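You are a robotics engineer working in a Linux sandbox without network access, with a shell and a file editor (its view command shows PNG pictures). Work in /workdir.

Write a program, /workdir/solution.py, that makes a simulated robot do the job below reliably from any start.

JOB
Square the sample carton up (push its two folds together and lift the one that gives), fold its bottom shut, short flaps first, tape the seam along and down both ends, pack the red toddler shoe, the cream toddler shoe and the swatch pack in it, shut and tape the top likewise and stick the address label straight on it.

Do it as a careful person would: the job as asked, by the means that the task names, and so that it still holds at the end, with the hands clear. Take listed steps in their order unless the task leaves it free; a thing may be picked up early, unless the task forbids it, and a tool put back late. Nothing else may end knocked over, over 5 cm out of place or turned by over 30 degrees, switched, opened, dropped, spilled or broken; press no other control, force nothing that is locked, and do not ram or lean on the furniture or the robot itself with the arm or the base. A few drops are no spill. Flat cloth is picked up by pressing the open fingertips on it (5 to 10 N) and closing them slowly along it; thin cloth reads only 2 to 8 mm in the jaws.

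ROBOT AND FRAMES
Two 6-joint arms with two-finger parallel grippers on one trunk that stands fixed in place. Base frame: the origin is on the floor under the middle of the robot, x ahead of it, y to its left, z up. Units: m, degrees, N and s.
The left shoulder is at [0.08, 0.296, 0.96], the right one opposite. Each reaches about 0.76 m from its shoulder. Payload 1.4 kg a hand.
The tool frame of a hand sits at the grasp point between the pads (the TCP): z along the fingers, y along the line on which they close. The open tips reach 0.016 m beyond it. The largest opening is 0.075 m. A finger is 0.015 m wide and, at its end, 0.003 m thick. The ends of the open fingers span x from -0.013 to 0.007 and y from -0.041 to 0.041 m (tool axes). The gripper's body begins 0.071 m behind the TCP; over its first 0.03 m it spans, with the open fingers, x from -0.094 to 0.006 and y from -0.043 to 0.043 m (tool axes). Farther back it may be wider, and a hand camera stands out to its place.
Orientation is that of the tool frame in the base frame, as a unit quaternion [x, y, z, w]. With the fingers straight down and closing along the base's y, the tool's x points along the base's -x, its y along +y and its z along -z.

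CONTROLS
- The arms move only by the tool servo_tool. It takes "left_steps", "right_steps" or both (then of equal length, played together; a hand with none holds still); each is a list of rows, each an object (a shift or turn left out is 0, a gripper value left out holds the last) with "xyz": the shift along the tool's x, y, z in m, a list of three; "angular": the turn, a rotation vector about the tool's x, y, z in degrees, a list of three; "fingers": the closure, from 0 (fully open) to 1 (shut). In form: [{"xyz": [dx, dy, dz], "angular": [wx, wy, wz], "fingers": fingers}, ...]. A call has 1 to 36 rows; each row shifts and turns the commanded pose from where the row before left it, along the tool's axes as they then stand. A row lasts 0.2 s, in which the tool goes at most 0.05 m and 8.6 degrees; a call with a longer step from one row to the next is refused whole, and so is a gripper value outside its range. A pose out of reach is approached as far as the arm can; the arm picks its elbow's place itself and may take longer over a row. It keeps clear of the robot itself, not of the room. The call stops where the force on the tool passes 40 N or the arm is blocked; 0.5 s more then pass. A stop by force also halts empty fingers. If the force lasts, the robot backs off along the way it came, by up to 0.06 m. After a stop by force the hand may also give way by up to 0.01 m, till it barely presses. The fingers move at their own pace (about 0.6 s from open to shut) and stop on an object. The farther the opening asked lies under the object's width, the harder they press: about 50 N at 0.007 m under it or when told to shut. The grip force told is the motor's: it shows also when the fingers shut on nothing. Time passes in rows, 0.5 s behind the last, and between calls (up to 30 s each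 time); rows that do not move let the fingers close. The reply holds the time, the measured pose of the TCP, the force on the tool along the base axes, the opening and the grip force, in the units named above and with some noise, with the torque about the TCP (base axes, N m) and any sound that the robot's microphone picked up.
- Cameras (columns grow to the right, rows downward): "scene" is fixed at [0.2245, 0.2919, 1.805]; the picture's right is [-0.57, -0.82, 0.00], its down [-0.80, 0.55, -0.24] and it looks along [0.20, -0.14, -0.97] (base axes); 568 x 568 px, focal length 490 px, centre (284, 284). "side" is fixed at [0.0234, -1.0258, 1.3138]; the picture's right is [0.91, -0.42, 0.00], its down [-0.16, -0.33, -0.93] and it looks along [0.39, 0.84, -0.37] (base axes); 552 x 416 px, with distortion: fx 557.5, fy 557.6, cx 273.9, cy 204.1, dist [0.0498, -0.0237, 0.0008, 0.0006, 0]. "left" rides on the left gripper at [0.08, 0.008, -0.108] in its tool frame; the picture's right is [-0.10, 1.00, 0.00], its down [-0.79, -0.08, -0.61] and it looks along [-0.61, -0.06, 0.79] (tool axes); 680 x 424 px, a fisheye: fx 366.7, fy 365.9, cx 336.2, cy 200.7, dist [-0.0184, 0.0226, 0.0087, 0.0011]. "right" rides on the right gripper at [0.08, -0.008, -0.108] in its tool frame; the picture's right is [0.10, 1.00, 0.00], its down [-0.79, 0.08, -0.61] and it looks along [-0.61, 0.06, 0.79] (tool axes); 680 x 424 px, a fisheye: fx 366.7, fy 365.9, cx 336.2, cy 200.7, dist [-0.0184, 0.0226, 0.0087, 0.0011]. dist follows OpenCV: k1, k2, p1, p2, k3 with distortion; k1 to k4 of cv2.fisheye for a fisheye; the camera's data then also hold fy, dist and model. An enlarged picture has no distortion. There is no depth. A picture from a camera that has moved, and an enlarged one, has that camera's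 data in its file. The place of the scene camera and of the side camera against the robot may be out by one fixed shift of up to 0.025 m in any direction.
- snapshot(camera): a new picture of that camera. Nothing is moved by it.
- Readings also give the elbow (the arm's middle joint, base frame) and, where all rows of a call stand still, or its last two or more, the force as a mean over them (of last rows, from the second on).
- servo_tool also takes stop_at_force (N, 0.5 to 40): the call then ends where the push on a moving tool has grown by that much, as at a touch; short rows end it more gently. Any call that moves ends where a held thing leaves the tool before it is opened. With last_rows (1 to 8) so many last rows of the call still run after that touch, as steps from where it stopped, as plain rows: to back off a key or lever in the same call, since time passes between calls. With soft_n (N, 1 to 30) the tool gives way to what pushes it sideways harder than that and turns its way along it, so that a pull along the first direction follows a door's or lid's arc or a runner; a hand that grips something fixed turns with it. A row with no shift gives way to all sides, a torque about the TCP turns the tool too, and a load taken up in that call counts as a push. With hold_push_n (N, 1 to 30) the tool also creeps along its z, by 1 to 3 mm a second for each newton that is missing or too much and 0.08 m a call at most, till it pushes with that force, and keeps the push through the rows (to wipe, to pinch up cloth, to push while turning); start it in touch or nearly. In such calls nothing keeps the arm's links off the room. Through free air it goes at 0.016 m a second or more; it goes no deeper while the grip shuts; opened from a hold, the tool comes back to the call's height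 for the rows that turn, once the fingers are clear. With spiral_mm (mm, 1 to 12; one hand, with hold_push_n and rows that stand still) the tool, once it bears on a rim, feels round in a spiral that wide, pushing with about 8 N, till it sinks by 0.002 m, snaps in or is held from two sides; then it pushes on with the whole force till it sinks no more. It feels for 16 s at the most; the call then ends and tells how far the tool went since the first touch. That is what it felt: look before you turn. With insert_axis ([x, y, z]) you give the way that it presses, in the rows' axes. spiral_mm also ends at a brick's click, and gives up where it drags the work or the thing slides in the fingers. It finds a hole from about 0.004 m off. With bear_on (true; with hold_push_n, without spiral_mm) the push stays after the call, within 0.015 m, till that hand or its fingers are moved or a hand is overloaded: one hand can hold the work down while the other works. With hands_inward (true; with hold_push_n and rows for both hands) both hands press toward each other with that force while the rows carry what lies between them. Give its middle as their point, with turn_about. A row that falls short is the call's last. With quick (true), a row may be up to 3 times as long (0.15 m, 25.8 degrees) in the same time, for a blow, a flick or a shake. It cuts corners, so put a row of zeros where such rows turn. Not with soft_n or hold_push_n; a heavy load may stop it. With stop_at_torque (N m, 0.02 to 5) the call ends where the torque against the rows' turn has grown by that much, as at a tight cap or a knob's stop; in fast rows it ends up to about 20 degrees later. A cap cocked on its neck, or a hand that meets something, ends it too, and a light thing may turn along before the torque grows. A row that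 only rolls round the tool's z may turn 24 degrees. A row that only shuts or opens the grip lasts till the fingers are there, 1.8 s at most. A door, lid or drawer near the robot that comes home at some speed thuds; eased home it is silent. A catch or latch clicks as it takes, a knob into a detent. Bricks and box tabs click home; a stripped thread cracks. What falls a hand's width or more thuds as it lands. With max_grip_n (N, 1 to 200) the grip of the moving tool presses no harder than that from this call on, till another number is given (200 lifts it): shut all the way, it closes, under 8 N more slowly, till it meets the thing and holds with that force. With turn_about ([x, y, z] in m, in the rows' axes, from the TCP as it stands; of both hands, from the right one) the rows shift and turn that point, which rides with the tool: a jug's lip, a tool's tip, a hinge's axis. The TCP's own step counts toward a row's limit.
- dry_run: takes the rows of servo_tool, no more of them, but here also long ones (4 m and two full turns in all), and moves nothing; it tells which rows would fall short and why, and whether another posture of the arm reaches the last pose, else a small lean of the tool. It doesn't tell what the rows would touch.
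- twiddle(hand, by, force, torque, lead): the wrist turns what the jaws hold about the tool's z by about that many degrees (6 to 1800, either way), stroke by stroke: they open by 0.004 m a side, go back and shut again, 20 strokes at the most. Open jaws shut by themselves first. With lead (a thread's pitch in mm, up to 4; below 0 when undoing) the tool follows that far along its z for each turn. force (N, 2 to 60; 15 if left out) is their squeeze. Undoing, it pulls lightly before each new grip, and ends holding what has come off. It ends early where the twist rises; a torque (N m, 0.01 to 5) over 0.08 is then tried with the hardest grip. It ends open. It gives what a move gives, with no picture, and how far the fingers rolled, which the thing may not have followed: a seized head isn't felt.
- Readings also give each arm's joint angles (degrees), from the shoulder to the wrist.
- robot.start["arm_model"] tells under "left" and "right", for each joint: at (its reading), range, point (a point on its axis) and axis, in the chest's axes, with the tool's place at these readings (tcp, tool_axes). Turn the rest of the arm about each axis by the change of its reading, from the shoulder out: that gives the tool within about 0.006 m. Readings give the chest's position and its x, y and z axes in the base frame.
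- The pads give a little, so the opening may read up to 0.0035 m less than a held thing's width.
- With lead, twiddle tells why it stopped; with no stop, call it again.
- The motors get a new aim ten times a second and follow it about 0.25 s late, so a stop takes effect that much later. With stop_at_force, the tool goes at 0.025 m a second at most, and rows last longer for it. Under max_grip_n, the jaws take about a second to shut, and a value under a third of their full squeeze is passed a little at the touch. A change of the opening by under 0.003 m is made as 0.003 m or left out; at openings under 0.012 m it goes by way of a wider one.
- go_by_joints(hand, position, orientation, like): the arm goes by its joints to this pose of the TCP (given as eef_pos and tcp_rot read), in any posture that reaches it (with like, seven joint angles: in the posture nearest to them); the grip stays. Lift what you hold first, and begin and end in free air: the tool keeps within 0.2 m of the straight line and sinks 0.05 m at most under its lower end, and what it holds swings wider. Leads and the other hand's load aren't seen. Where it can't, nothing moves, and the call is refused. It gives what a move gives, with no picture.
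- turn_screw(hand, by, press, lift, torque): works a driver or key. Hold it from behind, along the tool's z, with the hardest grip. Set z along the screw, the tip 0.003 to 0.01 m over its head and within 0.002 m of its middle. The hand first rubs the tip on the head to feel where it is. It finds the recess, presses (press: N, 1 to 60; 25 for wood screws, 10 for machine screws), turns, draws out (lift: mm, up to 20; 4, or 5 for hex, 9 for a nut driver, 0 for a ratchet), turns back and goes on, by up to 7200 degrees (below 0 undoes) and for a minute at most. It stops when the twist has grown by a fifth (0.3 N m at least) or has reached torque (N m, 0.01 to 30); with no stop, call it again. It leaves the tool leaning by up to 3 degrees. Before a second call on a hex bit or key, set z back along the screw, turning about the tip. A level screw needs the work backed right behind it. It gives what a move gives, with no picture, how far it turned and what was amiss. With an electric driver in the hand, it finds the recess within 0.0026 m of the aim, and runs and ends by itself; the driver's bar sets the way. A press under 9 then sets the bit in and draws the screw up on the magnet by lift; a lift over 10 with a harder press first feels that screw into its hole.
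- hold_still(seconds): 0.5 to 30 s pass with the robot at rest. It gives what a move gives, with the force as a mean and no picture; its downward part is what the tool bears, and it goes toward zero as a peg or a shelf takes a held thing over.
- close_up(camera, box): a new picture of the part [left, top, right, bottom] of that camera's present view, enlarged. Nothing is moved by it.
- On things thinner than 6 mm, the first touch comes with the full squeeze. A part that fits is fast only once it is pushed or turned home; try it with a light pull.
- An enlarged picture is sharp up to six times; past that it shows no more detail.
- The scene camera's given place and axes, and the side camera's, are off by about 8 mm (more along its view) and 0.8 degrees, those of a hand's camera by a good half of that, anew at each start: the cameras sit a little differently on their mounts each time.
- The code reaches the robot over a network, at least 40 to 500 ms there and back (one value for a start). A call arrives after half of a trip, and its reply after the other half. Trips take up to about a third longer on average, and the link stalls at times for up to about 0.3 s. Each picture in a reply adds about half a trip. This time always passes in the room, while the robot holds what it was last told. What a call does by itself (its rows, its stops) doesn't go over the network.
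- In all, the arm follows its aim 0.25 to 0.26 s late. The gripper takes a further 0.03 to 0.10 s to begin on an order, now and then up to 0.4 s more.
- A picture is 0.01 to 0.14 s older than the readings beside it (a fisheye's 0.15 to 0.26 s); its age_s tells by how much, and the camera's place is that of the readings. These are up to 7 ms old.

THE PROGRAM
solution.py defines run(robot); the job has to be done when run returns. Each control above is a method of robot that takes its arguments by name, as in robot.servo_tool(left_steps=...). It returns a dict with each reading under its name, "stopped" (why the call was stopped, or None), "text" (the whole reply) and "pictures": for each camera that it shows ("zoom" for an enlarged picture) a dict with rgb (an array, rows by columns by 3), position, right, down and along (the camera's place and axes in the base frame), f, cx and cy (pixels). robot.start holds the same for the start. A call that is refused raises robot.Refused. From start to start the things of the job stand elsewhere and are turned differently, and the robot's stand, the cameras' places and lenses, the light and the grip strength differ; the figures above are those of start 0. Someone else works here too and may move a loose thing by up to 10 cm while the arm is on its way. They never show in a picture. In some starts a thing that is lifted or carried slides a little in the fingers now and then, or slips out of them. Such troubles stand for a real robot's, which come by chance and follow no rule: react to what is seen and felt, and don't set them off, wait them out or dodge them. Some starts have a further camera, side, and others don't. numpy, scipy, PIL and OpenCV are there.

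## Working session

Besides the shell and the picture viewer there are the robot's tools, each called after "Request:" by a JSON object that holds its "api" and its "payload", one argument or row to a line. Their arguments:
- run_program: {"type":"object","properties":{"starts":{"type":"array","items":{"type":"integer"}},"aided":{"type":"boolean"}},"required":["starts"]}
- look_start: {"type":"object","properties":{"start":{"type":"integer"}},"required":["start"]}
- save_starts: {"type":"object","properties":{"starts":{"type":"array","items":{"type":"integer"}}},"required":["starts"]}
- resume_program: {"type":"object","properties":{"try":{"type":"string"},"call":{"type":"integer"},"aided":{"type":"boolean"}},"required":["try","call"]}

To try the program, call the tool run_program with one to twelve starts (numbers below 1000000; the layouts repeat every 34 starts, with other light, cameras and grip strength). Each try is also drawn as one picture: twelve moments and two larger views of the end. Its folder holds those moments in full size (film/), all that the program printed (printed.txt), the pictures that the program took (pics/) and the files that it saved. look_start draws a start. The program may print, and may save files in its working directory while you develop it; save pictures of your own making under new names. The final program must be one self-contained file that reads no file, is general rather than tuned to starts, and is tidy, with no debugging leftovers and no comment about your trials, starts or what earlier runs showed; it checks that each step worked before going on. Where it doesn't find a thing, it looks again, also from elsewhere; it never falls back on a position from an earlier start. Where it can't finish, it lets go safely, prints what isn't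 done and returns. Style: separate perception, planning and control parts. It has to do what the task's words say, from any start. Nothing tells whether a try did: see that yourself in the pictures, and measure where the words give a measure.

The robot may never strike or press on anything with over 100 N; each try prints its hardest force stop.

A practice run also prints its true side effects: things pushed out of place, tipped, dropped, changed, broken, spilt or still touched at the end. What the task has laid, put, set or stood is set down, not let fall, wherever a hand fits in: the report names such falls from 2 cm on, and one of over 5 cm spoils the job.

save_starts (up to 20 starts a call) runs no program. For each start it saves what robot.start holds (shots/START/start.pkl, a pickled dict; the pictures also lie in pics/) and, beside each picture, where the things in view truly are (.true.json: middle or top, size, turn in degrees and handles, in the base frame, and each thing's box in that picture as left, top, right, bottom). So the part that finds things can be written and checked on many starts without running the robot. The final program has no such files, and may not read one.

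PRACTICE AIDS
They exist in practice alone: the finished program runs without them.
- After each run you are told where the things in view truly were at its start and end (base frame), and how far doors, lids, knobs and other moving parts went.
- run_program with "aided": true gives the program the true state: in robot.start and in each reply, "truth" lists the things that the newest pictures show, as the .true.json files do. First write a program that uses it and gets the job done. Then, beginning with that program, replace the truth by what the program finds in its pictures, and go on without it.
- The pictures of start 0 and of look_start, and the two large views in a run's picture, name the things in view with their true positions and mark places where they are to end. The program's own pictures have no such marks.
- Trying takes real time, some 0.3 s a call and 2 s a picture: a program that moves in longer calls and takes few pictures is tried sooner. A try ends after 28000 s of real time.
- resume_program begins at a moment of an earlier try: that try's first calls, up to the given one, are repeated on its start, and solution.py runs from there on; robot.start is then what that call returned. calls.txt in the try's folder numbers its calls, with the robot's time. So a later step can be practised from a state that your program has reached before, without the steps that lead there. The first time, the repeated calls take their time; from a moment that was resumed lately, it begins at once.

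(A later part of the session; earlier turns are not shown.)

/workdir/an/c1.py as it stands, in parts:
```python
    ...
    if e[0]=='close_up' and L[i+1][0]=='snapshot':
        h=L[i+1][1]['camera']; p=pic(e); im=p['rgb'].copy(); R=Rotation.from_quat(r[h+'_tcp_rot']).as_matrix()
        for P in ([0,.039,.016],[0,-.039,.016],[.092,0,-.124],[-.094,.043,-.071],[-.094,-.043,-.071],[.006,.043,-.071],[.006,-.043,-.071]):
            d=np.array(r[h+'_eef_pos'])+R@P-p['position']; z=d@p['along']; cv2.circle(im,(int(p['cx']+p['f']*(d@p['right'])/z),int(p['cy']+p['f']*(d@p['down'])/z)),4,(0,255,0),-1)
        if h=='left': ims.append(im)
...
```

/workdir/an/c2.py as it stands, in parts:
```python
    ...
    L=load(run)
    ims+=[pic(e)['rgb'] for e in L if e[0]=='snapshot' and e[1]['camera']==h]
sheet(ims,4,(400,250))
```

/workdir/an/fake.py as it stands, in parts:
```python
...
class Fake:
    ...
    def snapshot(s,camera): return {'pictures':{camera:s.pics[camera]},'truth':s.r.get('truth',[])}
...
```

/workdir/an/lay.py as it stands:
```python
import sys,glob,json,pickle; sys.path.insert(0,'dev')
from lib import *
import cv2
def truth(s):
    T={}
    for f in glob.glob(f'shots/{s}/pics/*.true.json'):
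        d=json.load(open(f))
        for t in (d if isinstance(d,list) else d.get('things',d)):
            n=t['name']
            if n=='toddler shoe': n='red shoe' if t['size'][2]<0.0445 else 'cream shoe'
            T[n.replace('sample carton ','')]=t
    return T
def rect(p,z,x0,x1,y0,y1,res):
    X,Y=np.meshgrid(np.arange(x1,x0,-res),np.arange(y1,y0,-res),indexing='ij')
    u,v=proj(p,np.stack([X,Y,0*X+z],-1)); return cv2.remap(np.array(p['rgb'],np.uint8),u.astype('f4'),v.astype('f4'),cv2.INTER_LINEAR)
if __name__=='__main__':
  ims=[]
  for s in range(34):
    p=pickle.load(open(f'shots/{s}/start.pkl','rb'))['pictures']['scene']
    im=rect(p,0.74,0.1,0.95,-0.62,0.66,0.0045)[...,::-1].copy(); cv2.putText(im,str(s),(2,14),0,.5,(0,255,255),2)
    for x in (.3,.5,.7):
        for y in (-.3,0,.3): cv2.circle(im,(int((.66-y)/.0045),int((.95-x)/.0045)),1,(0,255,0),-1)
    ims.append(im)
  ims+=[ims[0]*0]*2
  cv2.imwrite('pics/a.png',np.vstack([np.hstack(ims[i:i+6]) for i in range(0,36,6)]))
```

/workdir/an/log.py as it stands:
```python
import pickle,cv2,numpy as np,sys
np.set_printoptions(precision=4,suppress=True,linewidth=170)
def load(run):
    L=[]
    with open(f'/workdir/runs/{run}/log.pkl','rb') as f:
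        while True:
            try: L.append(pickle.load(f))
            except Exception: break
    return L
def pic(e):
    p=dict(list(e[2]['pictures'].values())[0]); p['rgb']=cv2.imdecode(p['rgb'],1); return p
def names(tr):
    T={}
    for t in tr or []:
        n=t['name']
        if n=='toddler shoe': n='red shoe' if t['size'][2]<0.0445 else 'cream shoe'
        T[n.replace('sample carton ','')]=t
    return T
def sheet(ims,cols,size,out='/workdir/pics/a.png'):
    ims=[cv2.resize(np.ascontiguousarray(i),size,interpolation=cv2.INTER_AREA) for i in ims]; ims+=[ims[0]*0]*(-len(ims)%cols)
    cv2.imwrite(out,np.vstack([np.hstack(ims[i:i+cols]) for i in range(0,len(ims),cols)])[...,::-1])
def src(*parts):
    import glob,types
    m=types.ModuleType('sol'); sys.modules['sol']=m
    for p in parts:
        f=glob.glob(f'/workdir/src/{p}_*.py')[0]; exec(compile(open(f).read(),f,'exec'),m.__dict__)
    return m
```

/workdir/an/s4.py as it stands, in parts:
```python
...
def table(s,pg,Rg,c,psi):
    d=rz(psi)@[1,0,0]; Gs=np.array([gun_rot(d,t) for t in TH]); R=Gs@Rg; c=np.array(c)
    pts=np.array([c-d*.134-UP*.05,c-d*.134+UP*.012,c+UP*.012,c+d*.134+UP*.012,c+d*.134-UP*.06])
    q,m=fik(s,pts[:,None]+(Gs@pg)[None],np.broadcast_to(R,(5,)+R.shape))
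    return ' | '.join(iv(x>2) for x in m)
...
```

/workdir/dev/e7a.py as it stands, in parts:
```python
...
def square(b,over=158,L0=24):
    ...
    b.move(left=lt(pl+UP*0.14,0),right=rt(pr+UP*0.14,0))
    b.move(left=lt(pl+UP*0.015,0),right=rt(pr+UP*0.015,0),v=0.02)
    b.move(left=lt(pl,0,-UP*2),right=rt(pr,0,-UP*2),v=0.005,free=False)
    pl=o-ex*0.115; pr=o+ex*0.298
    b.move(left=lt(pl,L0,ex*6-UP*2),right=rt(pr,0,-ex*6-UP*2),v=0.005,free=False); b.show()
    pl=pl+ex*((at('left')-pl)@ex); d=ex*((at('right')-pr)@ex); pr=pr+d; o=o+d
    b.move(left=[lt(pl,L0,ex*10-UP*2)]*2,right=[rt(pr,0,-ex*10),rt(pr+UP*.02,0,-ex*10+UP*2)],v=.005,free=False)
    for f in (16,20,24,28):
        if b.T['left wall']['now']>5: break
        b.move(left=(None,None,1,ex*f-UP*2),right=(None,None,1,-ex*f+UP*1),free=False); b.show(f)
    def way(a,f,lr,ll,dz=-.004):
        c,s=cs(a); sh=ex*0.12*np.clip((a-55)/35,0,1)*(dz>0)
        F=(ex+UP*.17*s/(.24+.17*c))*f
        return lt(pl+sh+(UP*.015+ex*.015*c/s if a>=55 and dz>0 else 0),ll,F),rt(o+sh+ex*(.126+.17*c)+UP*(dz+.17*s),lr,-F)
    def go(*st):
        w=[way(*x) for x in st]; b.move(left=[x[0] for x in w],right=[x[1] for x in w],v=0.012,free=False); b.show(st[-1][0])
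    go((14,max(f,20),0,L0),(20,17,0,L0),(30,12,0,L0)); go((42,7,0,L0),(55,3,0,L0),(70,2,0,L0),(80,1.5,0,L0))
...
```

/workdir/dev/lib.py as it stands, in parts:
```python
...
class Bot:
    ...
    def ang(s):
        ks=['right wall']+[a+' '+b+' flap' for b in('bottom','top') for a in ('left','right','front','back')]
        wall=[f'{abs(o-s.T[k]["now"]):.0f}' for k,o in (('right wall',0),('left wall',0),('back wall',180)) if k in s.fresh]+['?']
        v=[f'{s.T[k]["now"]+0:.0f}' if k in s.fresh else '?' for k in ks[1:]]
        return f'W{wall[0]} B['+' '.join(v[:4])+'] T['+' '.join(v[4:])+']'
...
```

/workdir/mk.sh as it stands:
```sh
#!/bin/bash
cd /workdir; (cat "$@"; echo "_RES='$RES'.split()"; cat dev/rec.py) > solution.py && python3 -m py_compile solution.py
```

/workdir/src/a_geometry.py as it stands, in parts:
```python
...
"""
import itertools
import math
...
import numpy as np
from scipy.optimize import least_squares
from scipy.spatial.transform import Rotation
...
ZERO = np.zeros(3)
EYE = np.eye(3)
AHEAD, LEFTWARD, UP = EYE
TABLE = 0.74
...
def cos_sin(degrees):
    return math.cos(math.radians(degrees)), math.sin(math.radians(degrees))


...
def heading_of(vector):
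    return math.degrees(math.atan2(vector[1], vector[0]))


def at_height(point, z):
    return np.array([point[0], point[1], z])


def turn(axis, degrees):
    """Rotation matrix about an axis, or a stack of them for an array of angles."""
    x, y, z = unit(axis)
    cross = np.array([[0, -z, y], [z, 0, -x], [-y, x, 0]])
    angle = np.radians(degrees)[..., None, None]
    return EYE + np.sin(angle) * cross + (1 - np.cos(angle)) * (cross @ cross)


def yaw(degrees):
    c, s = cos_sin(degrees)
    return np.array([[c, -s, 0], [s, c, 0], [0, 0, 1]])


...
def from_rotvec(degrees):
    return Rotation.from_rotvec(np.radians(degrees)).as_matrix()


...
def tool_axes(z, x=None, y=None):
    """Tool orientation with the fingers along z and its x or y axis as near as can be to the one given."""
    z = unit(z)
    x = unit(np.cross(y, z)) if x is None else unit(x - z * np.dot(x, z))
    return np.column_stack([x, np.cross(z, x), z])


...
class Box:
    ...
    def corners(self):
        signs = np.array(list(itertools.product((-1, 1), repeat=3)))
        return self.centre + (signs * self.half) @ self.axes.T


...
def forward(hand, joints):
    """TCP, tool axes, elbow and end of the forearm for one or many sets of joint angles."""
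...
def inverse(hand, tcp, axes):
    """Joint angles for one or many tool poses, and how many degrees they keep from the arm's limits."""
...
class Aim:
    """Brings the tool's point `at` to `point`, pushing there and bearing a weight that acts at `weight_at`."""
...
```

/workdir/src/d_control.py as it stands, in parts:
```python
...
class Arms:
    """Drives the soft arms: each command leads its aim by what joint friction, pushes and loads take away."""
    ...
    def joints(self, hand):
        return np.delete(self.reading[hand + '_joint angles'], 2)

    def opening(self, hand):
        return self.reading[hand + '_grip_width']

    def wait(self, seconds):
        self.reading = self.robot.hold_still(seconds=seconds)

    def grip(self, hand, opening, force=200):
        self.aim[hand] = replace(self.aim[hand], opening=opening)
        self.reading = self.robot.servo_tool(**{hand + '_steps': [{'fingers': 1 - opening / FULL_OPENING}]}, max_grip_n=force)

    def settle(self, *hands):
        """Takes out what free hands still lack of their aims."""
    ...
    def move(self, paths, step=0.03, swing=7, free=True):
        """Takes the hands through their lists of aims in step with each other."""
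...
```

View /workdir/pics/a.png

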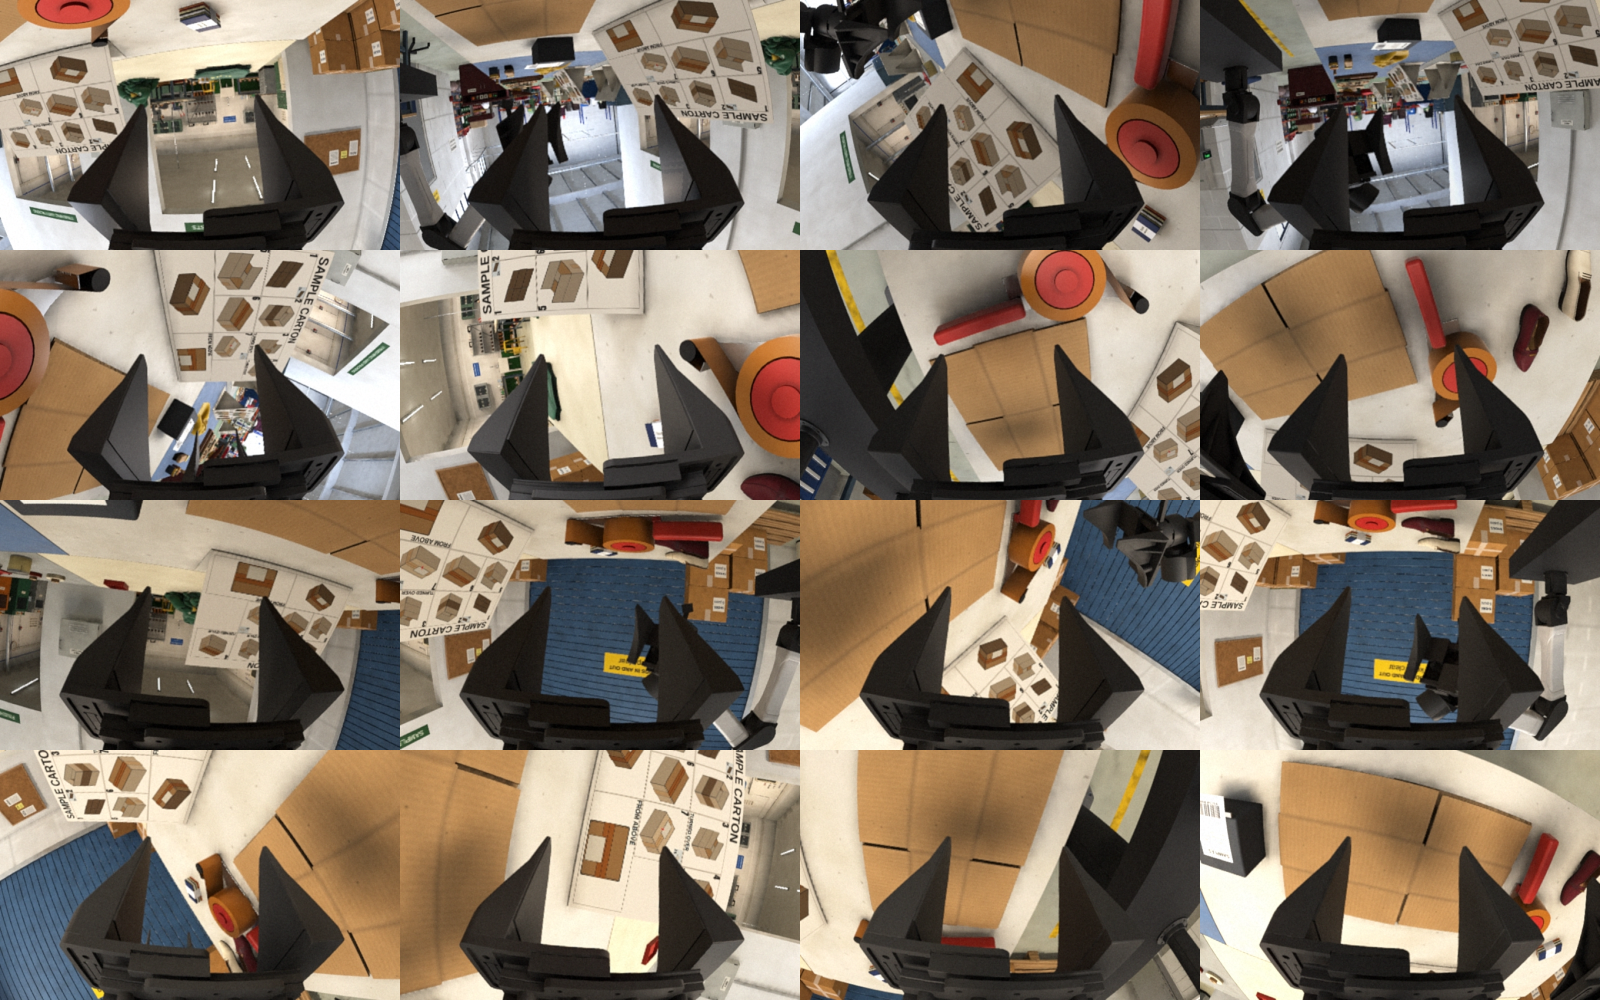

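```bash
cd /workdir; cat > an/c3.py <<'E'
import sys; sys.path.insert(0,'an')
from lay import *
from collections import defaultdict
D=defaultdict(list)
for s in range(34):
    p=pickle.load(open(f'shots/{s}/start.pkl','rb'))['pictures']['scene']; im=rect(p,0.75,0.3,0.68,-0.5,0.55,0.002).astype(float)+1
    a=np.log(im[...,0]/im[...,1]); b=np.log(im[...,1]/im[...,2]); v=im[...,1]
    m=(v>np.percentile(v,55))&(a<.2); t=np.median(im[m],0); a-=np.log(t[0]/t[1]); b-=np.log(t[1]/t[2]); v=v/t[1]
    f=lambda m:(lambda m:[np.median(x[m]) if m.any() else np.nan for x in (a,b,v)])(cv2.erode(m.astype('u1'),np.ones((3,3)))>0)
    D['table'].append(t); D['card'].append(f((a>.1)&(b>.15)&(a<b*1.3))); D['roll'].append(f((a>D['card'][-1][0]*1.25)&(b>D['card'][-1][1]*1.25)&(a<b*1.3)))
    D['gunred'].append(f((a>.4)&(b<.2)&(v>.25))); D['shoered'].append(f((a>.4)&(b<-.1)&(v<.25))); D['blue'].append(f((b<-.3)&(a<0)))
for k,v in D.items():
    v=np.array(v); print(k,*[np.nanpercentile(v,q,axis=0).round(2) for q in (0,10,50,90,100)])
for s in (24,33,30,2,31,25): print(s,D['table'][s],np.round(D['card'][s],2),np.round(D['roll'][s],2),np.round(D['gunred'][s],2),np.round(D['shoered'][s],2))
E
python3 an/c3.py; cd an; python3 - <<'E'
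from log import *
ims=[]
for run in ('036_start12','036_start33','036_start27'):
    L=load(run); ims+=[pic(e)['rgb'] for e in L if e[0]=='close_up'][:1]
sheet(ims,3,(568,568))
E
```

```text
table [162. 154. 137.] [181.6 169.  146.6] [212.  198.5 181. ] [241.5 225.  207. ] [256. 251. 231.]
card [0.22 0.32 0.54] [0.23 0.34 0.58] [0.24 0.35 0.6 ] [0.25 0.36 0.63] [0.3  0.37 0.64]
roll [0.38 0.49 0.12] [0.39 0.53 0.32] [0.43 0.62 0.56] [0.46 0.7  0.6 ] [0.53 1.01 0.63]
gunred [ 0.61 -0.01  0.28] [0.69 0.01 0.32] [0.86 0.03 0.38] [0.97 0.06 0.47] [1.13 0.07 0.53]
shoered [ 0.74 -0.2   0.11] [ 0.84 -0.19  0.13] [ 0.93 -0.18  0.15] [ 1.03 -0.14  0.17] [ 1.09 -0.13  0.19]
blue [-0.22 -0.57  0.19] [-0.16 -0.48  0.27] [-0.13 -0.45  0.3 ] [-0.1  -0.4   0.34] [-0.07 -0.32  0.6 ]
24 [256. 251. 224.] [0.3  0.35 0.64] [0.51 0.7  0.56] [1.12 0.07 0.31] [ 0.97 -0.14  0.17]
33 [254. 248. 225.] [0.24 0.36 0.62] [nan nan nan] [0.61 0.03 0.53] [ 0.91 -0.15  0.15]
30 [243. 225. 196.] [0.24 0.37 0.63] [0.44 0.68 0.56] [0.96 0.07 0.35] [ 1.09 -0.18  0.11]
2 [254. 225. 189.] [0.25 0.35 0.62] [0.43 0.6  0.59] [0.92 0.06 0.37] [ 0.94 -0.15  0.16]
31 [162. 154. 141.] [0.24 0.35 0.62] [0.46 0.73 0.52] [1.13 0.06 0.28] [ 0.95 -0.19  0.15]
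25 [171. 156. 137.] [0.23 0.34 0.6 ] [0.43 0.66 0.56] [0.97 0.03 0.35] [ 1.05 -0.18  0.12]
```

View /workdir/pics/a.png

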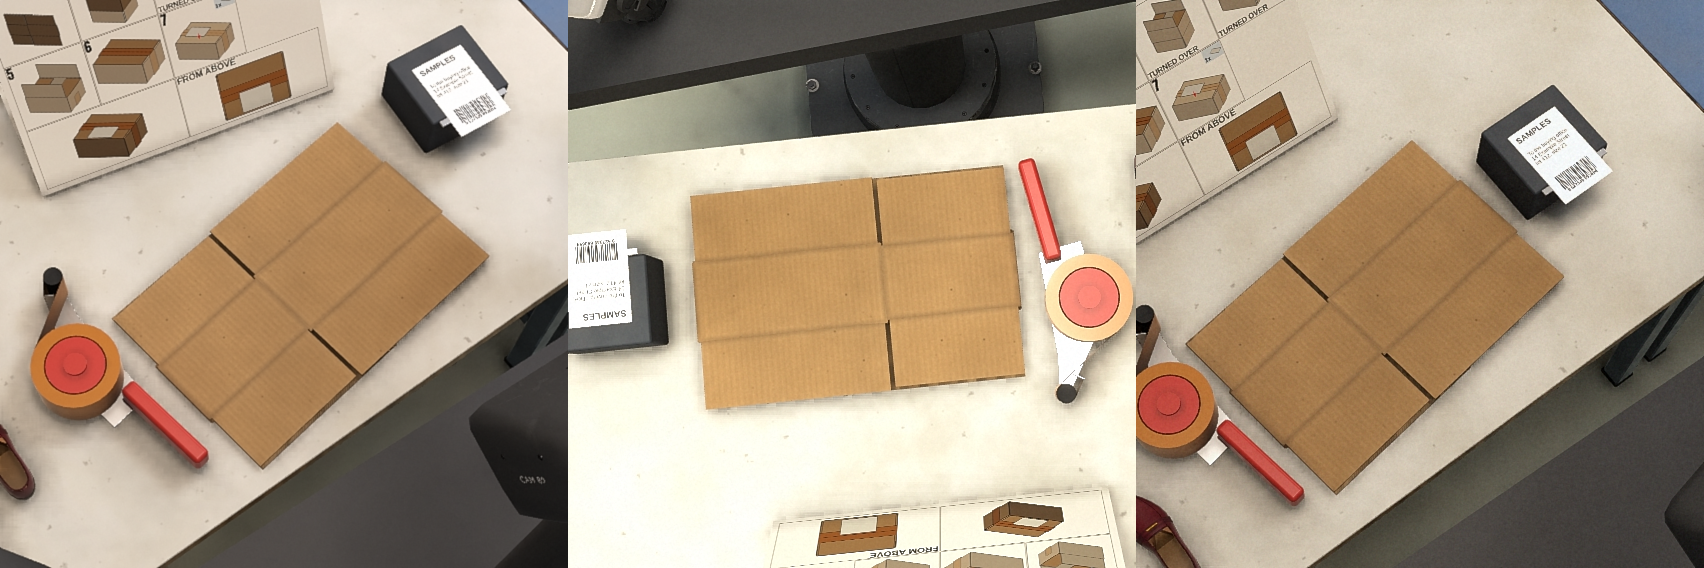

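```bash
cd /workdir; cat >> src/a_geometry.py <<'E'

# --- The carton ---

LENGTH, WIDTH, HEIGHT, FLAP, BOARD = 0.24, 0.17, 0.101, 0.0855, 0.0036
OPEN, SHUT = (0, 0), (90, 90)


@dataclass(frozen=True)
class Placed:
    """Something that stands on the table; `along` is its long side."""
    centre: np.ndarray
    heading: float

    @property
    def axes(self):
        return yaw(self.heading)

    @property
    def along(self):
        return self.axes[:, 0]

    @property
    def across(self):
        return self.axes[:, 1]

    def spot(self, along, across, z):
        return at_height(self.centre + self.along * along + self.across * across, z)

    def moved(self, dx, dy, turned=0):
        return replace(self, centre=self.centre + (dx, dy, 0), heading=self.heading + turned)

    def block(self, along, across, low, high):
        """The box that spans these ranges in the thing's own axes, with heights over the table."""
        return Box(self.spot(sum(along) / 2, sum(across) / 2, TABLE + (low + high) / 2), self.axes,
                   ((along[1] - along[0]) / 2, (across[1] - across[0]) / 2, (high - low) / 2))


class FlatCarton(Placed):
    """The carton before it is squared up; `along` runs from the fold that stays down to the one that gives."""
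    HALF = (LENGTH + WIDTH) / 2

    def boxes(self):
        half, slot, deep = self.HALF, WIDTH - self.HALF, HEIGHT / 2 + FLAP
        return [self.block((-half, half), (-HEIGHT / 2, HEIGHT / 2), 0.002, 0.011),
                self.block((0.003 - half, -slot - 0.003), (-deep, deep), 0, BOARD),
                self.block((slot + 0.003, half - 0.003), (-deep, deep), 0.010, 0.010 + BOARD)]


@dataclass(frozen=True)
class Carton(Placed):
    """The squared carton; `along` runs from the left hand's end to the right hand's.

    `upper` and `lower` hold the angles of the (short, long) flaps; while the carton lies, `upper` is its near end.
    """
    upper: tuple = OPEN
    lower: tuple = OPEN
    lying: bool = False
    shear: float = 0.0

    @property
    def middle(self):
        if self.lying:
            return at_height(self.centre, TABLE + WIDTH / 2 * cos_sin(self.shear)[0] + BOARD)
        return at_height(self.centre, TABLE + HEIGHT / 2 + (FLAP if self.lower == OPEN else BOARD / 2))

    @property
    def rim(self):
        """Height of the upper long flaps' creases."""
        return self.middle[2] + HEIGHT / 2

    @property
    def top(self):
        return self.rim + BOARD / 2

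    def tipped(self):
        """The carton after a quarter turn in which its near side goes up."""
        if self.lying:
            return replace(self, lying=False)
        return replace(self, lying=True, upper=self.lower, lower=self.upper, shear=0.0)

    def boxes(self):
        side, tube = (UP, -self.across) if self.lying else (self.across, UP)
        side = turn(tube, self.shear) @ side
        panels = []
        for kind, run, size, offset in ((0, side, WIDTH, self.along * (LENGTH + BOARD) / 2),
                                        (1, self.along, LENGTH, side * (WIDTH + BOARD) / 2)):
            crease = HEIGHT / 2 - BOARD * (1 - kind)
            for sign in (1, -1):
                wall = self.middle + sign * offset
                inward = np.cross(tube, run) * (sign if kind == 0 else -sign)
                panels.append(Box(wall, np.column_stack([run, tube, inward]), (size / 2, crease, BOARD / 2)))
                for end, angles in ((tube, self.upper), (-tube, self.lower)):
                    c, s = cos_sin(angles[kind])
                    out = end * c + inward * s
                    panels.append(Box(wall + end * crease + out * FLAP / 2, np.column_stack([run, out, inward * c - end * s]),
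                                      (size / 2 - 0.003, FLAP / 2, BOARD / 2)))
        return panels

E
cat > src/b_perception.py <<'E'

# ======================================================================================================
# PERCEPTION
# ======================================================================================================

BOX_EDGES = [(a, a + bit) for a in range(8) for bit in (1, 2, 4) if not a & bit]


class View:
    """A picture with its camera."""

    def __init__(self, picture):
        self.rgb = np.asarray(picture['rgb'], np.uint8)
        self.origin = np.array(picture['position'], float)
        self.axes = np.column_stack([picture['right'], picture['down'], picture['along']])
        self.focus = np.array([picture['f'], picture.get('fy', picture['f'])], float)
        self.middle = np.array([picture['cx'], picture['cy']], float) - 0.5
        self.fisheye = picture['dist'] if picture.get('model') == 'fisheye' else None

    def placed(self, origin, axes):
        view = copy.copy(self)
        view.origin, view.axes = origin, axes
        return view

    def project(self, points):
        local = (np.asarray(points) - self.origin) @ self.axes
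        if self.fisheye is None:
            return self.middle + self.focus * local[..., :2] / local[..., 2:]
        radius = np.linalg.norm(local[..., :2], axis=-1, keepdims=True) + 1e-9
        angle = np.arctan2(radius, local[..., 2:]).clip(0, 1.4)
        angle = angle * np.polyval([*self.fisheye[::-1], 1], angle ** 2)
        return self.middle + self.focus * local[..., :2] * angle / radius

    def on_level(self, pixels, z):
        """Where the rays through pixels of an undistorted picture meet the level z."""
        flat = (np.asarray(pixels, float) - self.middle) / self.focus
        rays = np.concatenate([flat, np.ones_like(flat[..., :1])], -1) @ self.axes.T
        return self.origin + rays * (z - self.origin[2]) / rays[..., 2:]

    def pixel_size(self, point):
        return np.linalg.norm(point - self.origin, axis=-1) / self.focus[0]

    def shows(self, pixels):
        return ((pixels > 3) & (pixels < np.array(self.rgb.shape[1::-1]) - 4)).all(-1)

    def silhouette(self, boxes):
        image = np.zeros(self.rgb.shape[:2], np.uint8)
        for box in boxes:
            points = self.project(box.corners() if self.fisheye is None else edge_points([box]))
            cv2.fillConvexPoly(image, cv2.convexHull(np.round(points * 16).astype(np.int32)), 1, shift=4)
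        return image > 0


def edge_points(boxes, count=10):
    ends = np.array([box.corners() for box in boxes])[:, BOX_EDGES]
    share = ((np.arange(count) + 0.5) / count)[:, None]
    return (ends[:, :, :1] * (1 - share) + ends[:, :, 1:] * share).reshape(-1, 3)


def disc(radius):
    return cv2.getStructuringElement(cv2.MORPH_ELLIPSE, (2 * max(1, round(radius)) + 1,) * 2)


def morph(mask, operation, radius):
    return cv2.morphologyEx(mask.astype(np.uint8), operation, disc(radius)) > 0


def blobs(mask):
    """The connected parts of a mask with their holes filled, largest first."""
    contours = cv2.findContours(mask.astype(np.uint8), cv2.RETR_EXTERNAL, cv2.CHAIN_APPROX_NONE)[0]
    for contour in sorted(contours, key=cv2.contourArea, reverse=True):
        yield cv2.drawContours(np.zeros(mask.shape, np.uint8), [contour], 0, 1, -1) > 0


def signed_distance(mask):
    inside, outside = (cv2.distanceTransform(part.astype(np.uint8), cv2.DIST_L2, 5) for part in (mask, ~mask))
    return np.where(mask, 0.5 - inside, outside - 0.5).clip(-1000, 1000).astype(float)


def sample(image, pixels):
    return map_coordinates(image, np.moveaxis(pixels[..., ::-1], -1, 0), order=1, mode='nearest')


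def outline_of(view, boxes):
    """Which of the boxes' edge points lie on their outline in the view."""
    pixels = view.project(edge_points(boxes))
    return view.shows(pixels) & (sample(signed_distance(view.silhouette(boxes)), pixels) > -1.3)


class Colours:
    """The colours of a picture against the table's: how red, how yellow and how bright."""

    def __init__(self, rgb, white):
        level = (cv2.GaussianBlur(rgb.astype(np.float32), (0, 0), 0.7) + 2) / (np.asarray(white) + 2)
        self.red = np.log(level[..., 0] / level[..., 1])
        self.yellow = np.log(level[..., 1] / level[..., 2])
        self.bright = level[..., 1]

    @property
    def card(self):
        return (self.red + self.yellow > 0.27) & (self.red > 0.3 * self.yellow) & (self.red < 1.5 * self.yellow) & (self.bright > 0.12)

    @property
    def dark(self):
        return (self.bright < 0.42) & (np.abs(self.red) + np.abs(self.yellow) < 0.22) | (self.bright < 0.08)
E
sed -i 's/^import itertools/import copy\nimport itertools/; s/^from scipy.optimize/from scipy.ndimage import map_coordinates\nfrom scipy.optimize/' src/a_geometry.py
cat > an/c4.py <<'E'
from log import *
globals().update({k:v for k,v in src('a','b').__dict__.items() if k[0]!='_'})
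ims=[]
for st in (5,12,27,33):
    L=load(f'036_start{st}'); T={}
    for e in L: T.update(names(e[2].get('truth')))
    a,b=np.array(T['left wall']['centre']),np.array(T['back wall']['centre']); t=T['inside']; hd=(heading_of(b-a)+t['yaw'])/2
    flat=FlatCarton(((a+yaw(hd)[:,0]*.12)+(b-yaw(hd)[:,0]*.085))/2,hd); B=flat.boxes(); P=edge_points(B); k=0
    for i,e in enumerate(L):
        if 'time' in e[2]: r=e[2]
        scene=e[0]=='close_up' and i<8
        if scene or e[0]=='snapshot' and e[1]['camera']!='scene':
            h=e[1]['camera']; k+=not scene; v0=View(pic(e)); n=(k+1)//2
            if n not in (0,3,7,8): continue
            sil=v0.silhouette(B); ring=morph(sil,cv2.MORPH_DILATE,60)&~sil; px=v0.rgb[ring].astype(float); px=px[px[:,2]>np.percentile(px[:,2],65)]; C=Colours(v0.rgb,np.median(px,0))
            mask=morph(morph(C.card,cv2.MORPH_OPEN,2),cv2.MORPH_CLOSE,5); F=signed_distance(mask); D=signed_distance(morph(C.dark,cv2.MORPH_OPEN,5))
            vw=lambda x:v0.placed(v0.origin+x[:3]/1000,from_rotvec(x[3:])@v0.axes); x=np.zeros(6)
            for sc in (20,10,4,1.5,1):
                idx=outline_of(vw(x),B)&(sample(D,vw(x).project(P))>sc+3)
                if idx.sum()<20: break
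                R=least_squares(lambda x:np.r_[sample(F,vw(x).project(P[idx])),x[:3]*sc/8,x[3:]*sc/4],x,loss='cauchy',f_scale=sc,diff_step=None); x=R.x
            res=sample(F,vw(x).project(P[idx]))
            if scene: print(st,'scene',x.round(1),(np.abs(res)<1.5).mean().round(2))
            else:
                Rt=Rotation.from_quat(r[h+'_tcp_rot']).as_matrix(); tcp=np.array(r[h+'_eef_pos']); d=x[:3]+1000*((from_rotvec(x[3:])-EYE)@(tcp-v0.origin))
                print(st,h[0],n,'tool: d',(Rt.T@d).round(),'rot',(Rt.T@x[3:]).round(1),' base: d',d.round(),x[3:].round(1),idx.sum(),(np.abs(res)<1.5).mean().round(2))
            im=v0.rgb.copy(); im[np.abs(F)<.6]=(0,0,255)
            for q in vw(x).project(P[idx]): cv2.circle(im,(int(q[0]+.5),int(q[1]+.5)),2,(0,255,0),-1)
            if n>=7 and st in(12,33): ims.append(im)
sheet(ims,4,(400,250))
E
cd an; python3 c4.py | sort -k1,1n -k2,3
```

```text
5 scene [ 13.6 -17.5  -6.6  -0.    0.8   0.7] 1.0Traceback (most recent call last):
  File "/workdir/an/c4.py", line 15, in <module>
    sil=v0.silhouette(B); ring=morph(sil,cv2.MORPH_DILATE,60)&~sil; px=v0.rgb[ring].astype(float); px=px[px[:,2]>np.percentile(px[:,2],65)]; C=Colours(v0.rgb,np.median(px,0))
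                                                                                                                 ~~~~~~~~~~~~~^^^^^^^^^^^^
    return _quantile_unchecked(
        a, q, axis, out, overwrite_input, method, keepdims, weights)
    return _ureduce(a,
                    func=_quantile_ureduce_func,
    ...<5 lines>...
                    overwrite_input=overwrite_input,
                    method=method)
    r = func(a, **kwargs)
    result = _quantile(arr,
                       quantiles=q,
    ...<2 lines>...
                       out=out,
                       weights=wgt)
    slices_having_nans = np.isnan(arr[-1, ...])
                                  ~~~^^^^^^^^^
IndexError: index -1 is out of bounds for axis 0 with size 0
```

```bash
cd /workdir/an; sed -i 's/if n not in (0,3,7,8): continue/if n not in (0,3,7,8) or n==3 and h=="right": continue/; s/ring=morph(sil,cv2.MORPH_DILATE,60)&~sil/ring=morph(sil,cv2.MORPH_DILATE,60)/; s/px\[:,2\],65/px[:,2],80/' c4.py; python3 c4.py 2>&1| tail -30 | sort -k1,1n -k2,3
```

```text
                                                                                                            ~~~~~~~~~~~~~^^^^^^^^^^^^
                                  ~~~^^^^^^^^^
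                       out=out,
                       quantiles=q,
                       weights=wgt)
                    func=_quantile_ureduce_func,
                    method=method)
                    overwrite_input=overwrite_input,
  File "/workdir/an/c4.py", line 15, in <module>
Traceback (most recent call last):
IndexError: index -1 is out of bounds for axis 0 with size 0
    ...<2 lines>...
    ...<5 lines>...
        a, q, axis, out, overwrite_input, method, keepdims, weights)
    sil=v0.silhouette(B); ring=morph(sil,cv2.MORPH_DILATE,60); px=v0.rgb[ring].astype(float); px=px[px[:,2]>np.percentile(px[:,2],80)]; C=Colours(v0.rgb,np.median(px,0))
5 scene [ 14.  -20.3  -5.9   0.1   0.8   0.8] 1.0
```

View /workdir/pics/a.png

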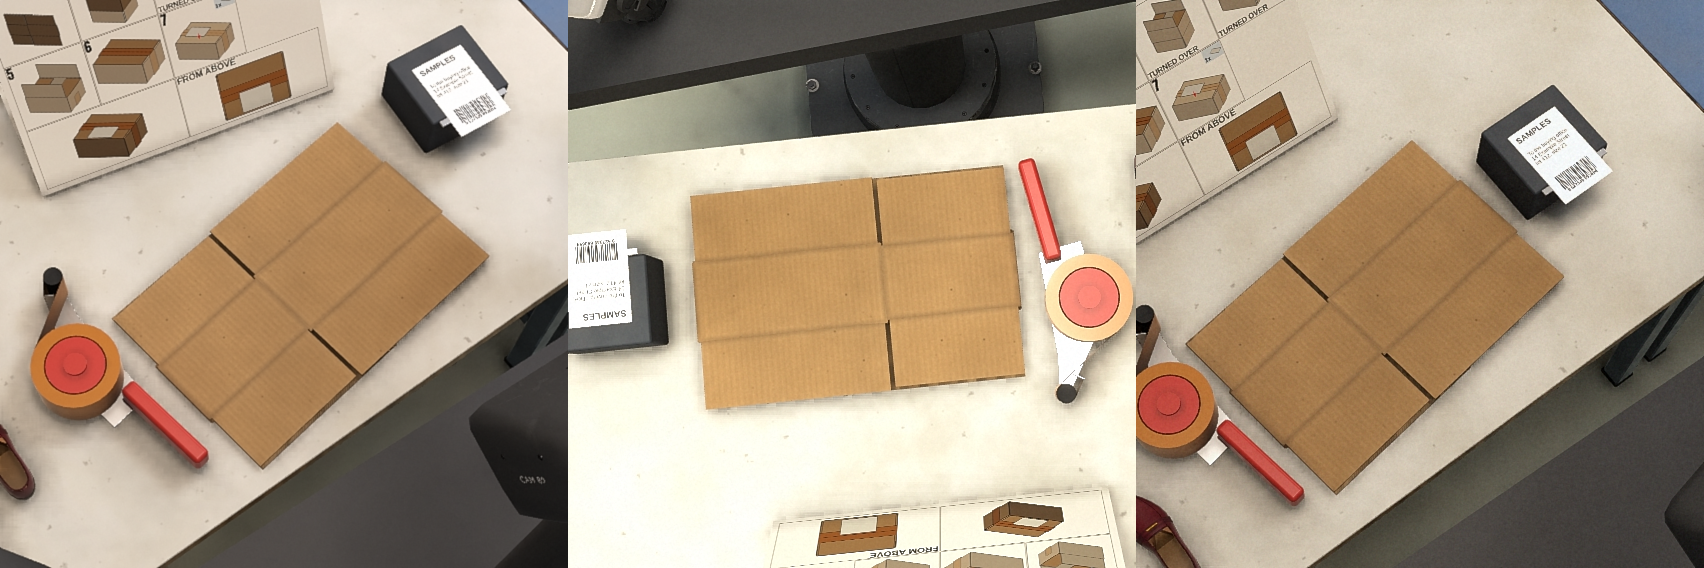

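```bash
cd /workdir/an; sed -i 's/px\[:,2\]>np.perc/px[:,2]>=np.perc/' c4.py; python3 c4.py 2>&1| tail -24 | sort -k1,1n -k2,3 | cut -c1-150
```

```text
                                                                                                             ~~~~~~~~~~~~~^^^^^^^^^^^^
                                  ~~~^^^^^^^^^
                       out=out,
                       quantiles=q,
                       weights=wgt)
                    func=_quantile_ureduce_func,
                    method=method)
                    overwrite_input=overwrite_input,
  File "/workdir/an/c4.py", line 15, in <module>
    result = _quantile(arr,
    r = func(a, **kwargs)
    slices_having_nans = np.isnan(arr[-1, ...])
    return _quantile_unchecked(
    return _ureduce(a,
IndexError: index -1 is out of bounds for axis 0 with size 0
    ...<2 lines>...
    ...<5 lines>...
        a, q, axis, out, overwrite_input, method, keepdims, weights)
    sil=v0.silhouette(B); ring=morph(sil,cv2.MORPH_DILATE,60); px=v0.rgb[ring].astype(float); px=px[px[:,2]>=np.percentile(px[:,2],80)]; C=Colours(v0.
```

```bash
cd /workdir/an; python3 - <<'E' 2>&1 | tail -8 | cut -c1-400
from log import *
L=load('036_start5')
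for e in L[6:12]:
    print(e[0],e[1] if e[0]!='servo_tool' else '',{k:{a:b for a,b in p.items() if a in('position','f','model','dist')} for k,p in e[2]['pictures'].items()})
E
python3 c4.py 2>/dev/null | head
```

```text
hold_still {'seconds': 0.5} {}
close_up {'camera': 'scene', 'box': [83, 274, 203, 394]} {'zoom': {'position': array([0.3103, 0.0039, 1.8651]), 'f': 2034.6}}
snapshot {'camera': 'left'} {'left': {'position': array([0.3014, 0.3067, 0.8989]), 'f': 366.7, 'dist': array([-0.0184,  0.0226,  0.0087,  0.0011]), 'model': 'fisheye'}}
close_up {'camera': 'scene', 'box': [356, 240, 474, 358]} {'zoom': {'position': array([0.3103, 0.0039, 1.8651]), 'f': 2069.0}}
snapshot {'camera': 'right'} {'right': {'position': array([ 0.2988, -0.3072,  0.8994]), 'f': 366.7, 'dist': array([-0.0184,  0.0226,  0.0087,  0.0011]), 'model': 'fisheye'}}
servo_tool  {}
5 scene [ 14.  -20.3  -5.9   0.1   0.8   0.8] 1.0
```

```bash
cd /workdir/an; sed -i 's/and i<8/and i<5/' c4.py; python3 c4.py 2>&1| tail -24 | sort -k1,1n -k2,3 | cut -c1-150
```

```text
5 l 3 tool: d [ 1. -2. -5.] rot [ 0.6 -1.1  1.4]  base: d [-2.  3.  4.] [-0.1 -1.9  0. ] 57 0.93
5 l 7 tool: d [-12.   4. -15.] rot [-0.3  2.4  0.3]  base: d [  5. -12.  15.] [ 2.4 -0.3 -0.3] 87 0.71
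5 l 8 tool: d [  3.  -1. -10.] rot [ 0.4 -1.4 -0.1]  base: d [-3. -1. 10.] [-0.4 -1.4  0.1] 159 0.71
5 r 7 tool: d [ 2. -7. -8.] rot [ 0.2 -1.1 -0.1]  base: d [ 7. -2.  8.] [ 1.1 -0.2  0.1] 88 0.68
5 r 8 tool: d [-3.  0.  1.] rot [-1.5 -3.5 -0.7]  base: d [ 3.  0. -1.] [ 1.5 -3.5  0.8] 116 0.77
5 scene [ 14.  -20.3  -5.9   0.1   0.8   0.8] 1.0
12 l 3 tool: d [ 1. -1.  4.] rot [-0.8 -0.4  0.6]  base: d [ 0. -4. -1.] [ 1.  -0.4  0.1] 58 0.95
12 l 7 tool: d [ 2. -1.  2.] rot [-0.9  1.2  1. ]  base: d [-1.  2. -2.] [ 1.2 -0.9 -1. ] 91 0.92
12 l 8 tool: d [1. 1. 3.] rot [-0.9 -1.   1. ]  base: d [-1.  1. -3.] [ 0.9 -1.  -1. ] 136 0.91
12 r 7 tool: d [  1.   5. -11.] rot [ 3.   0.2 -2.7]  base: d [-5. -1. 11.] [-0.2 -3.   2.7] 66 0.88
12 r 8 tool: d [ 13.   5. -13.] rot [-0.  -1.6 -2.7]  base: d [-13.   5.  13.] [ 0.  -1.6  2.7] 138 0.86
12 scene [ 1.8 11.1  8.9  0.2  0.5  0.1] 0.93
27 l 3 tool: d [ 8. -6.  2.] rot [ 0.4 -1.7  2.7]  base: d [-7. -6.  3.] [ 0.4 -3.1 -0.1] 70 0.93
27 l 7 tool: d [-2.  4.  3.] rot [-3.3 -1.  -0. ]  base: d [ 4. -2. -3.] [-1.  -3.3  0. ] 113 0.96
27 l 8 tool: d [ 5. -6.  1.] rot [ 0.9 -2.3 -0.1]  base: d [-5. -6. -1.] [-0.9 -2.3  0.1] 132 0.79
27 r 7 tool: d [ 6. -3.  1.] rot [-2.8 -0.  -4.7]  base: d [ 3. -6. -1.] [0.1 2.8 4.6] 100 0.92
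27 r 8 tool: d [ -2. -10.  -0.] rot [ 0.7  2.1 -5. ]  base: d [  2. -10.   0.] [-0.7  2.1  5. ] 130 0.82
27 scene [27.9 -7.5 11.3  0.7  0.5 -0.5] 0.94
33 l 3 tool: d [-0. -0. -5.] rot [-1.8  1.1 -1.2]  base: d [-1.  4.  3.] [1.4 2.  0.1] 54 0.96
33 l 7 tool: d [ -2.   5. -19.] rot [2.1 5.6 1.5]  base: d [ 5. -2. 19.] [ 5.6  2.1 -1.5] 86 0.69
33 l 8 tool: d [ 5.  2. -6.] rot [-2.1  0.4  0.8]  base: d [-5.  2.  6.] [ 2.1  0.4 -0.8] 125 0.82
33 r 7 tool: d [ 1.  1. 11.] rot [-1.6  2.9 -3.5]  base: d [ -1.  -1. -11.] [-2.9  1.6  3.5] 71 0.9
33 r 8 tool: d [-10. -10.   1.] rot [ 5.3  5.  -2.8]  base: d [ 10. -10.  -1.] [-5.3  5.   2.8] 132 0.85
33 scene [ 1.6 -7.1 -2.4 -0.5 -0.1 -0. ] 0.96
```

View /workdir/pics/a.png

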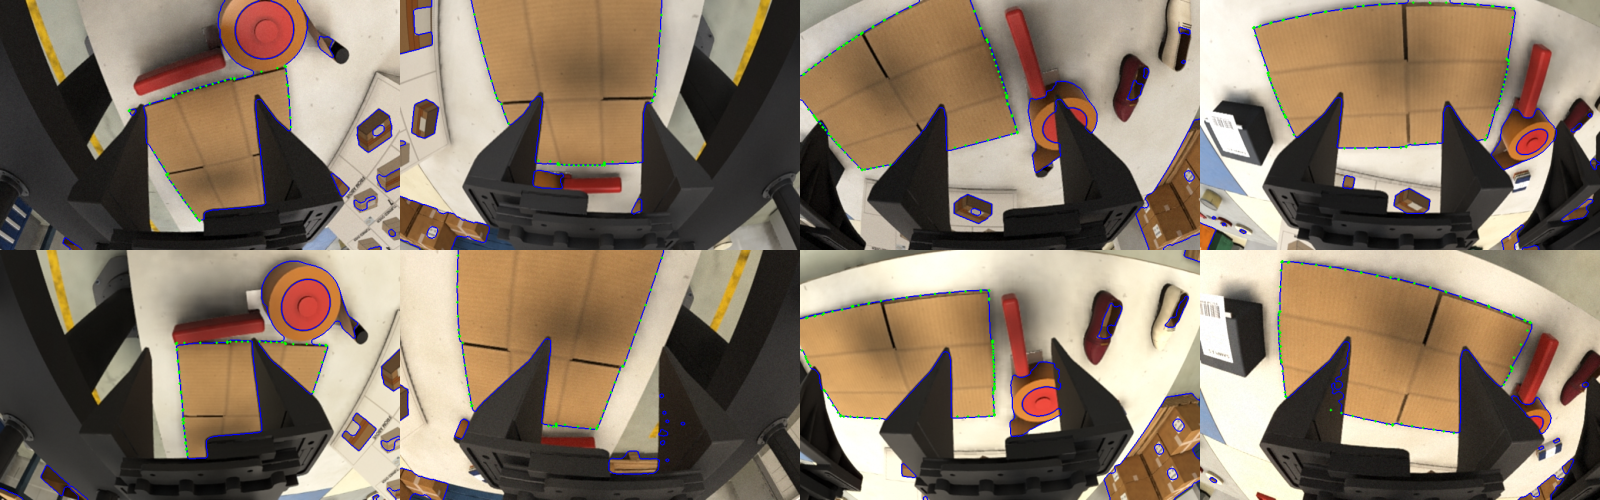

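```bash
cd /workdir; cat > dev/cal2.py <<'E'
def run(robot):
    arms=Arms(robot)
    def go(p,z,x,o=0,h='left',at=ZERO):
        a=Aim(np.array(p),tool_axes(np.array(z),x=np.array(x)),o,at=at)
        q0=arms.joints(h); q1,mg=inverse(h,a.tcp,a.axes)
        t,R,_,_=forward(h,np.linspace(q0,q1,7)[1:]); arms.move({h:[Aim(t[i],R[i],o,at=ZERO) for i in range(5)]+[a]},step=.04,swing=8)
    go((.3,-.52,.92),(0,0,-1),(-1,1,0),h='right'); go((.3,.52,.92),(0,0,-1),(-1,-1,0),.075)
    t=[t for t in robot.snapshot(camera='scene')['truth'] if t['name']=='toddler shoe' and t['size'][2]<.0445][0]
    c=np.array(t['centre']); x=-yaw(t['yaw'])[:,0]
    go(c+UP*.1,-UP,x,.075); robot.snapshot(camera='left'); go(c+UP*.004,-UP,x,.075); arms.settle('left'); robot.snapshot(camera='left'); arms.grip('left',0,25); arms.wait(.5); print('width',arms.opening('left'))
    go(c+UP*.14,-UP,x); robot.snapshot(camera='left')
    for w in POSES: go(*w); robot.snapshot(camera='left')
    go(c+UP*.14,-UP,x); robot.snapshot(camera='left')
POSES=[((.36,.12,.88),(0,0,-1),(-1,0,0)),((.36,.12,.88),(0,0,-1),(0,1,0)),((.36,.12,.88),(0,0,-1),(-.3,-1,0)),((.42,.0,.88),(0,0,-1),(-1,0,0)),((.3,.5,.88),(0,0,-1),(-1,0,0)),((.52,.3,.88),(0,0,-1),(-1,0,0)),
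((.45,.30,.90),(.8,0,-.5),(-1,0,0)),((.40,.10,.90),(.3,-.8,-.55),(-1,0,0)),((.40,.0,1.0),(.1,-.67,-.74),(0,1,0)),((.50,-.1,.9),(.5,-.6,-.6),(0,1,0)),
 ((.55,.15,.92),(.8,-.5,-.5),(0,1,0)),((.55,.15,.92),(.8,-.5,-.5),(0,-1,0)),((.42,.08,1.0),(.9,-.3,-.1),(0,1,.4)),((.45,.25,.9),(.4,.6,-.7),(-1,0,0))]
E
./mk.sh src/a_geometry.py src/d_control.py dev/cal2.py; python3 - <<'E'
import sys; sys.path.insert(0,'/workdir')
from solution import *
print([float(inverse('left',np.array(p),tool_axes(z,x=np.array(x)))[1].round()) for p,z,x in POSES])
E
```

```text
[28.0, 30.0, 21.0, 3.0, 32.0, 3.0, 31.0, 42.0, 43.0, 61.0, 38.0, 25.0, 10.0, 42.0]
```

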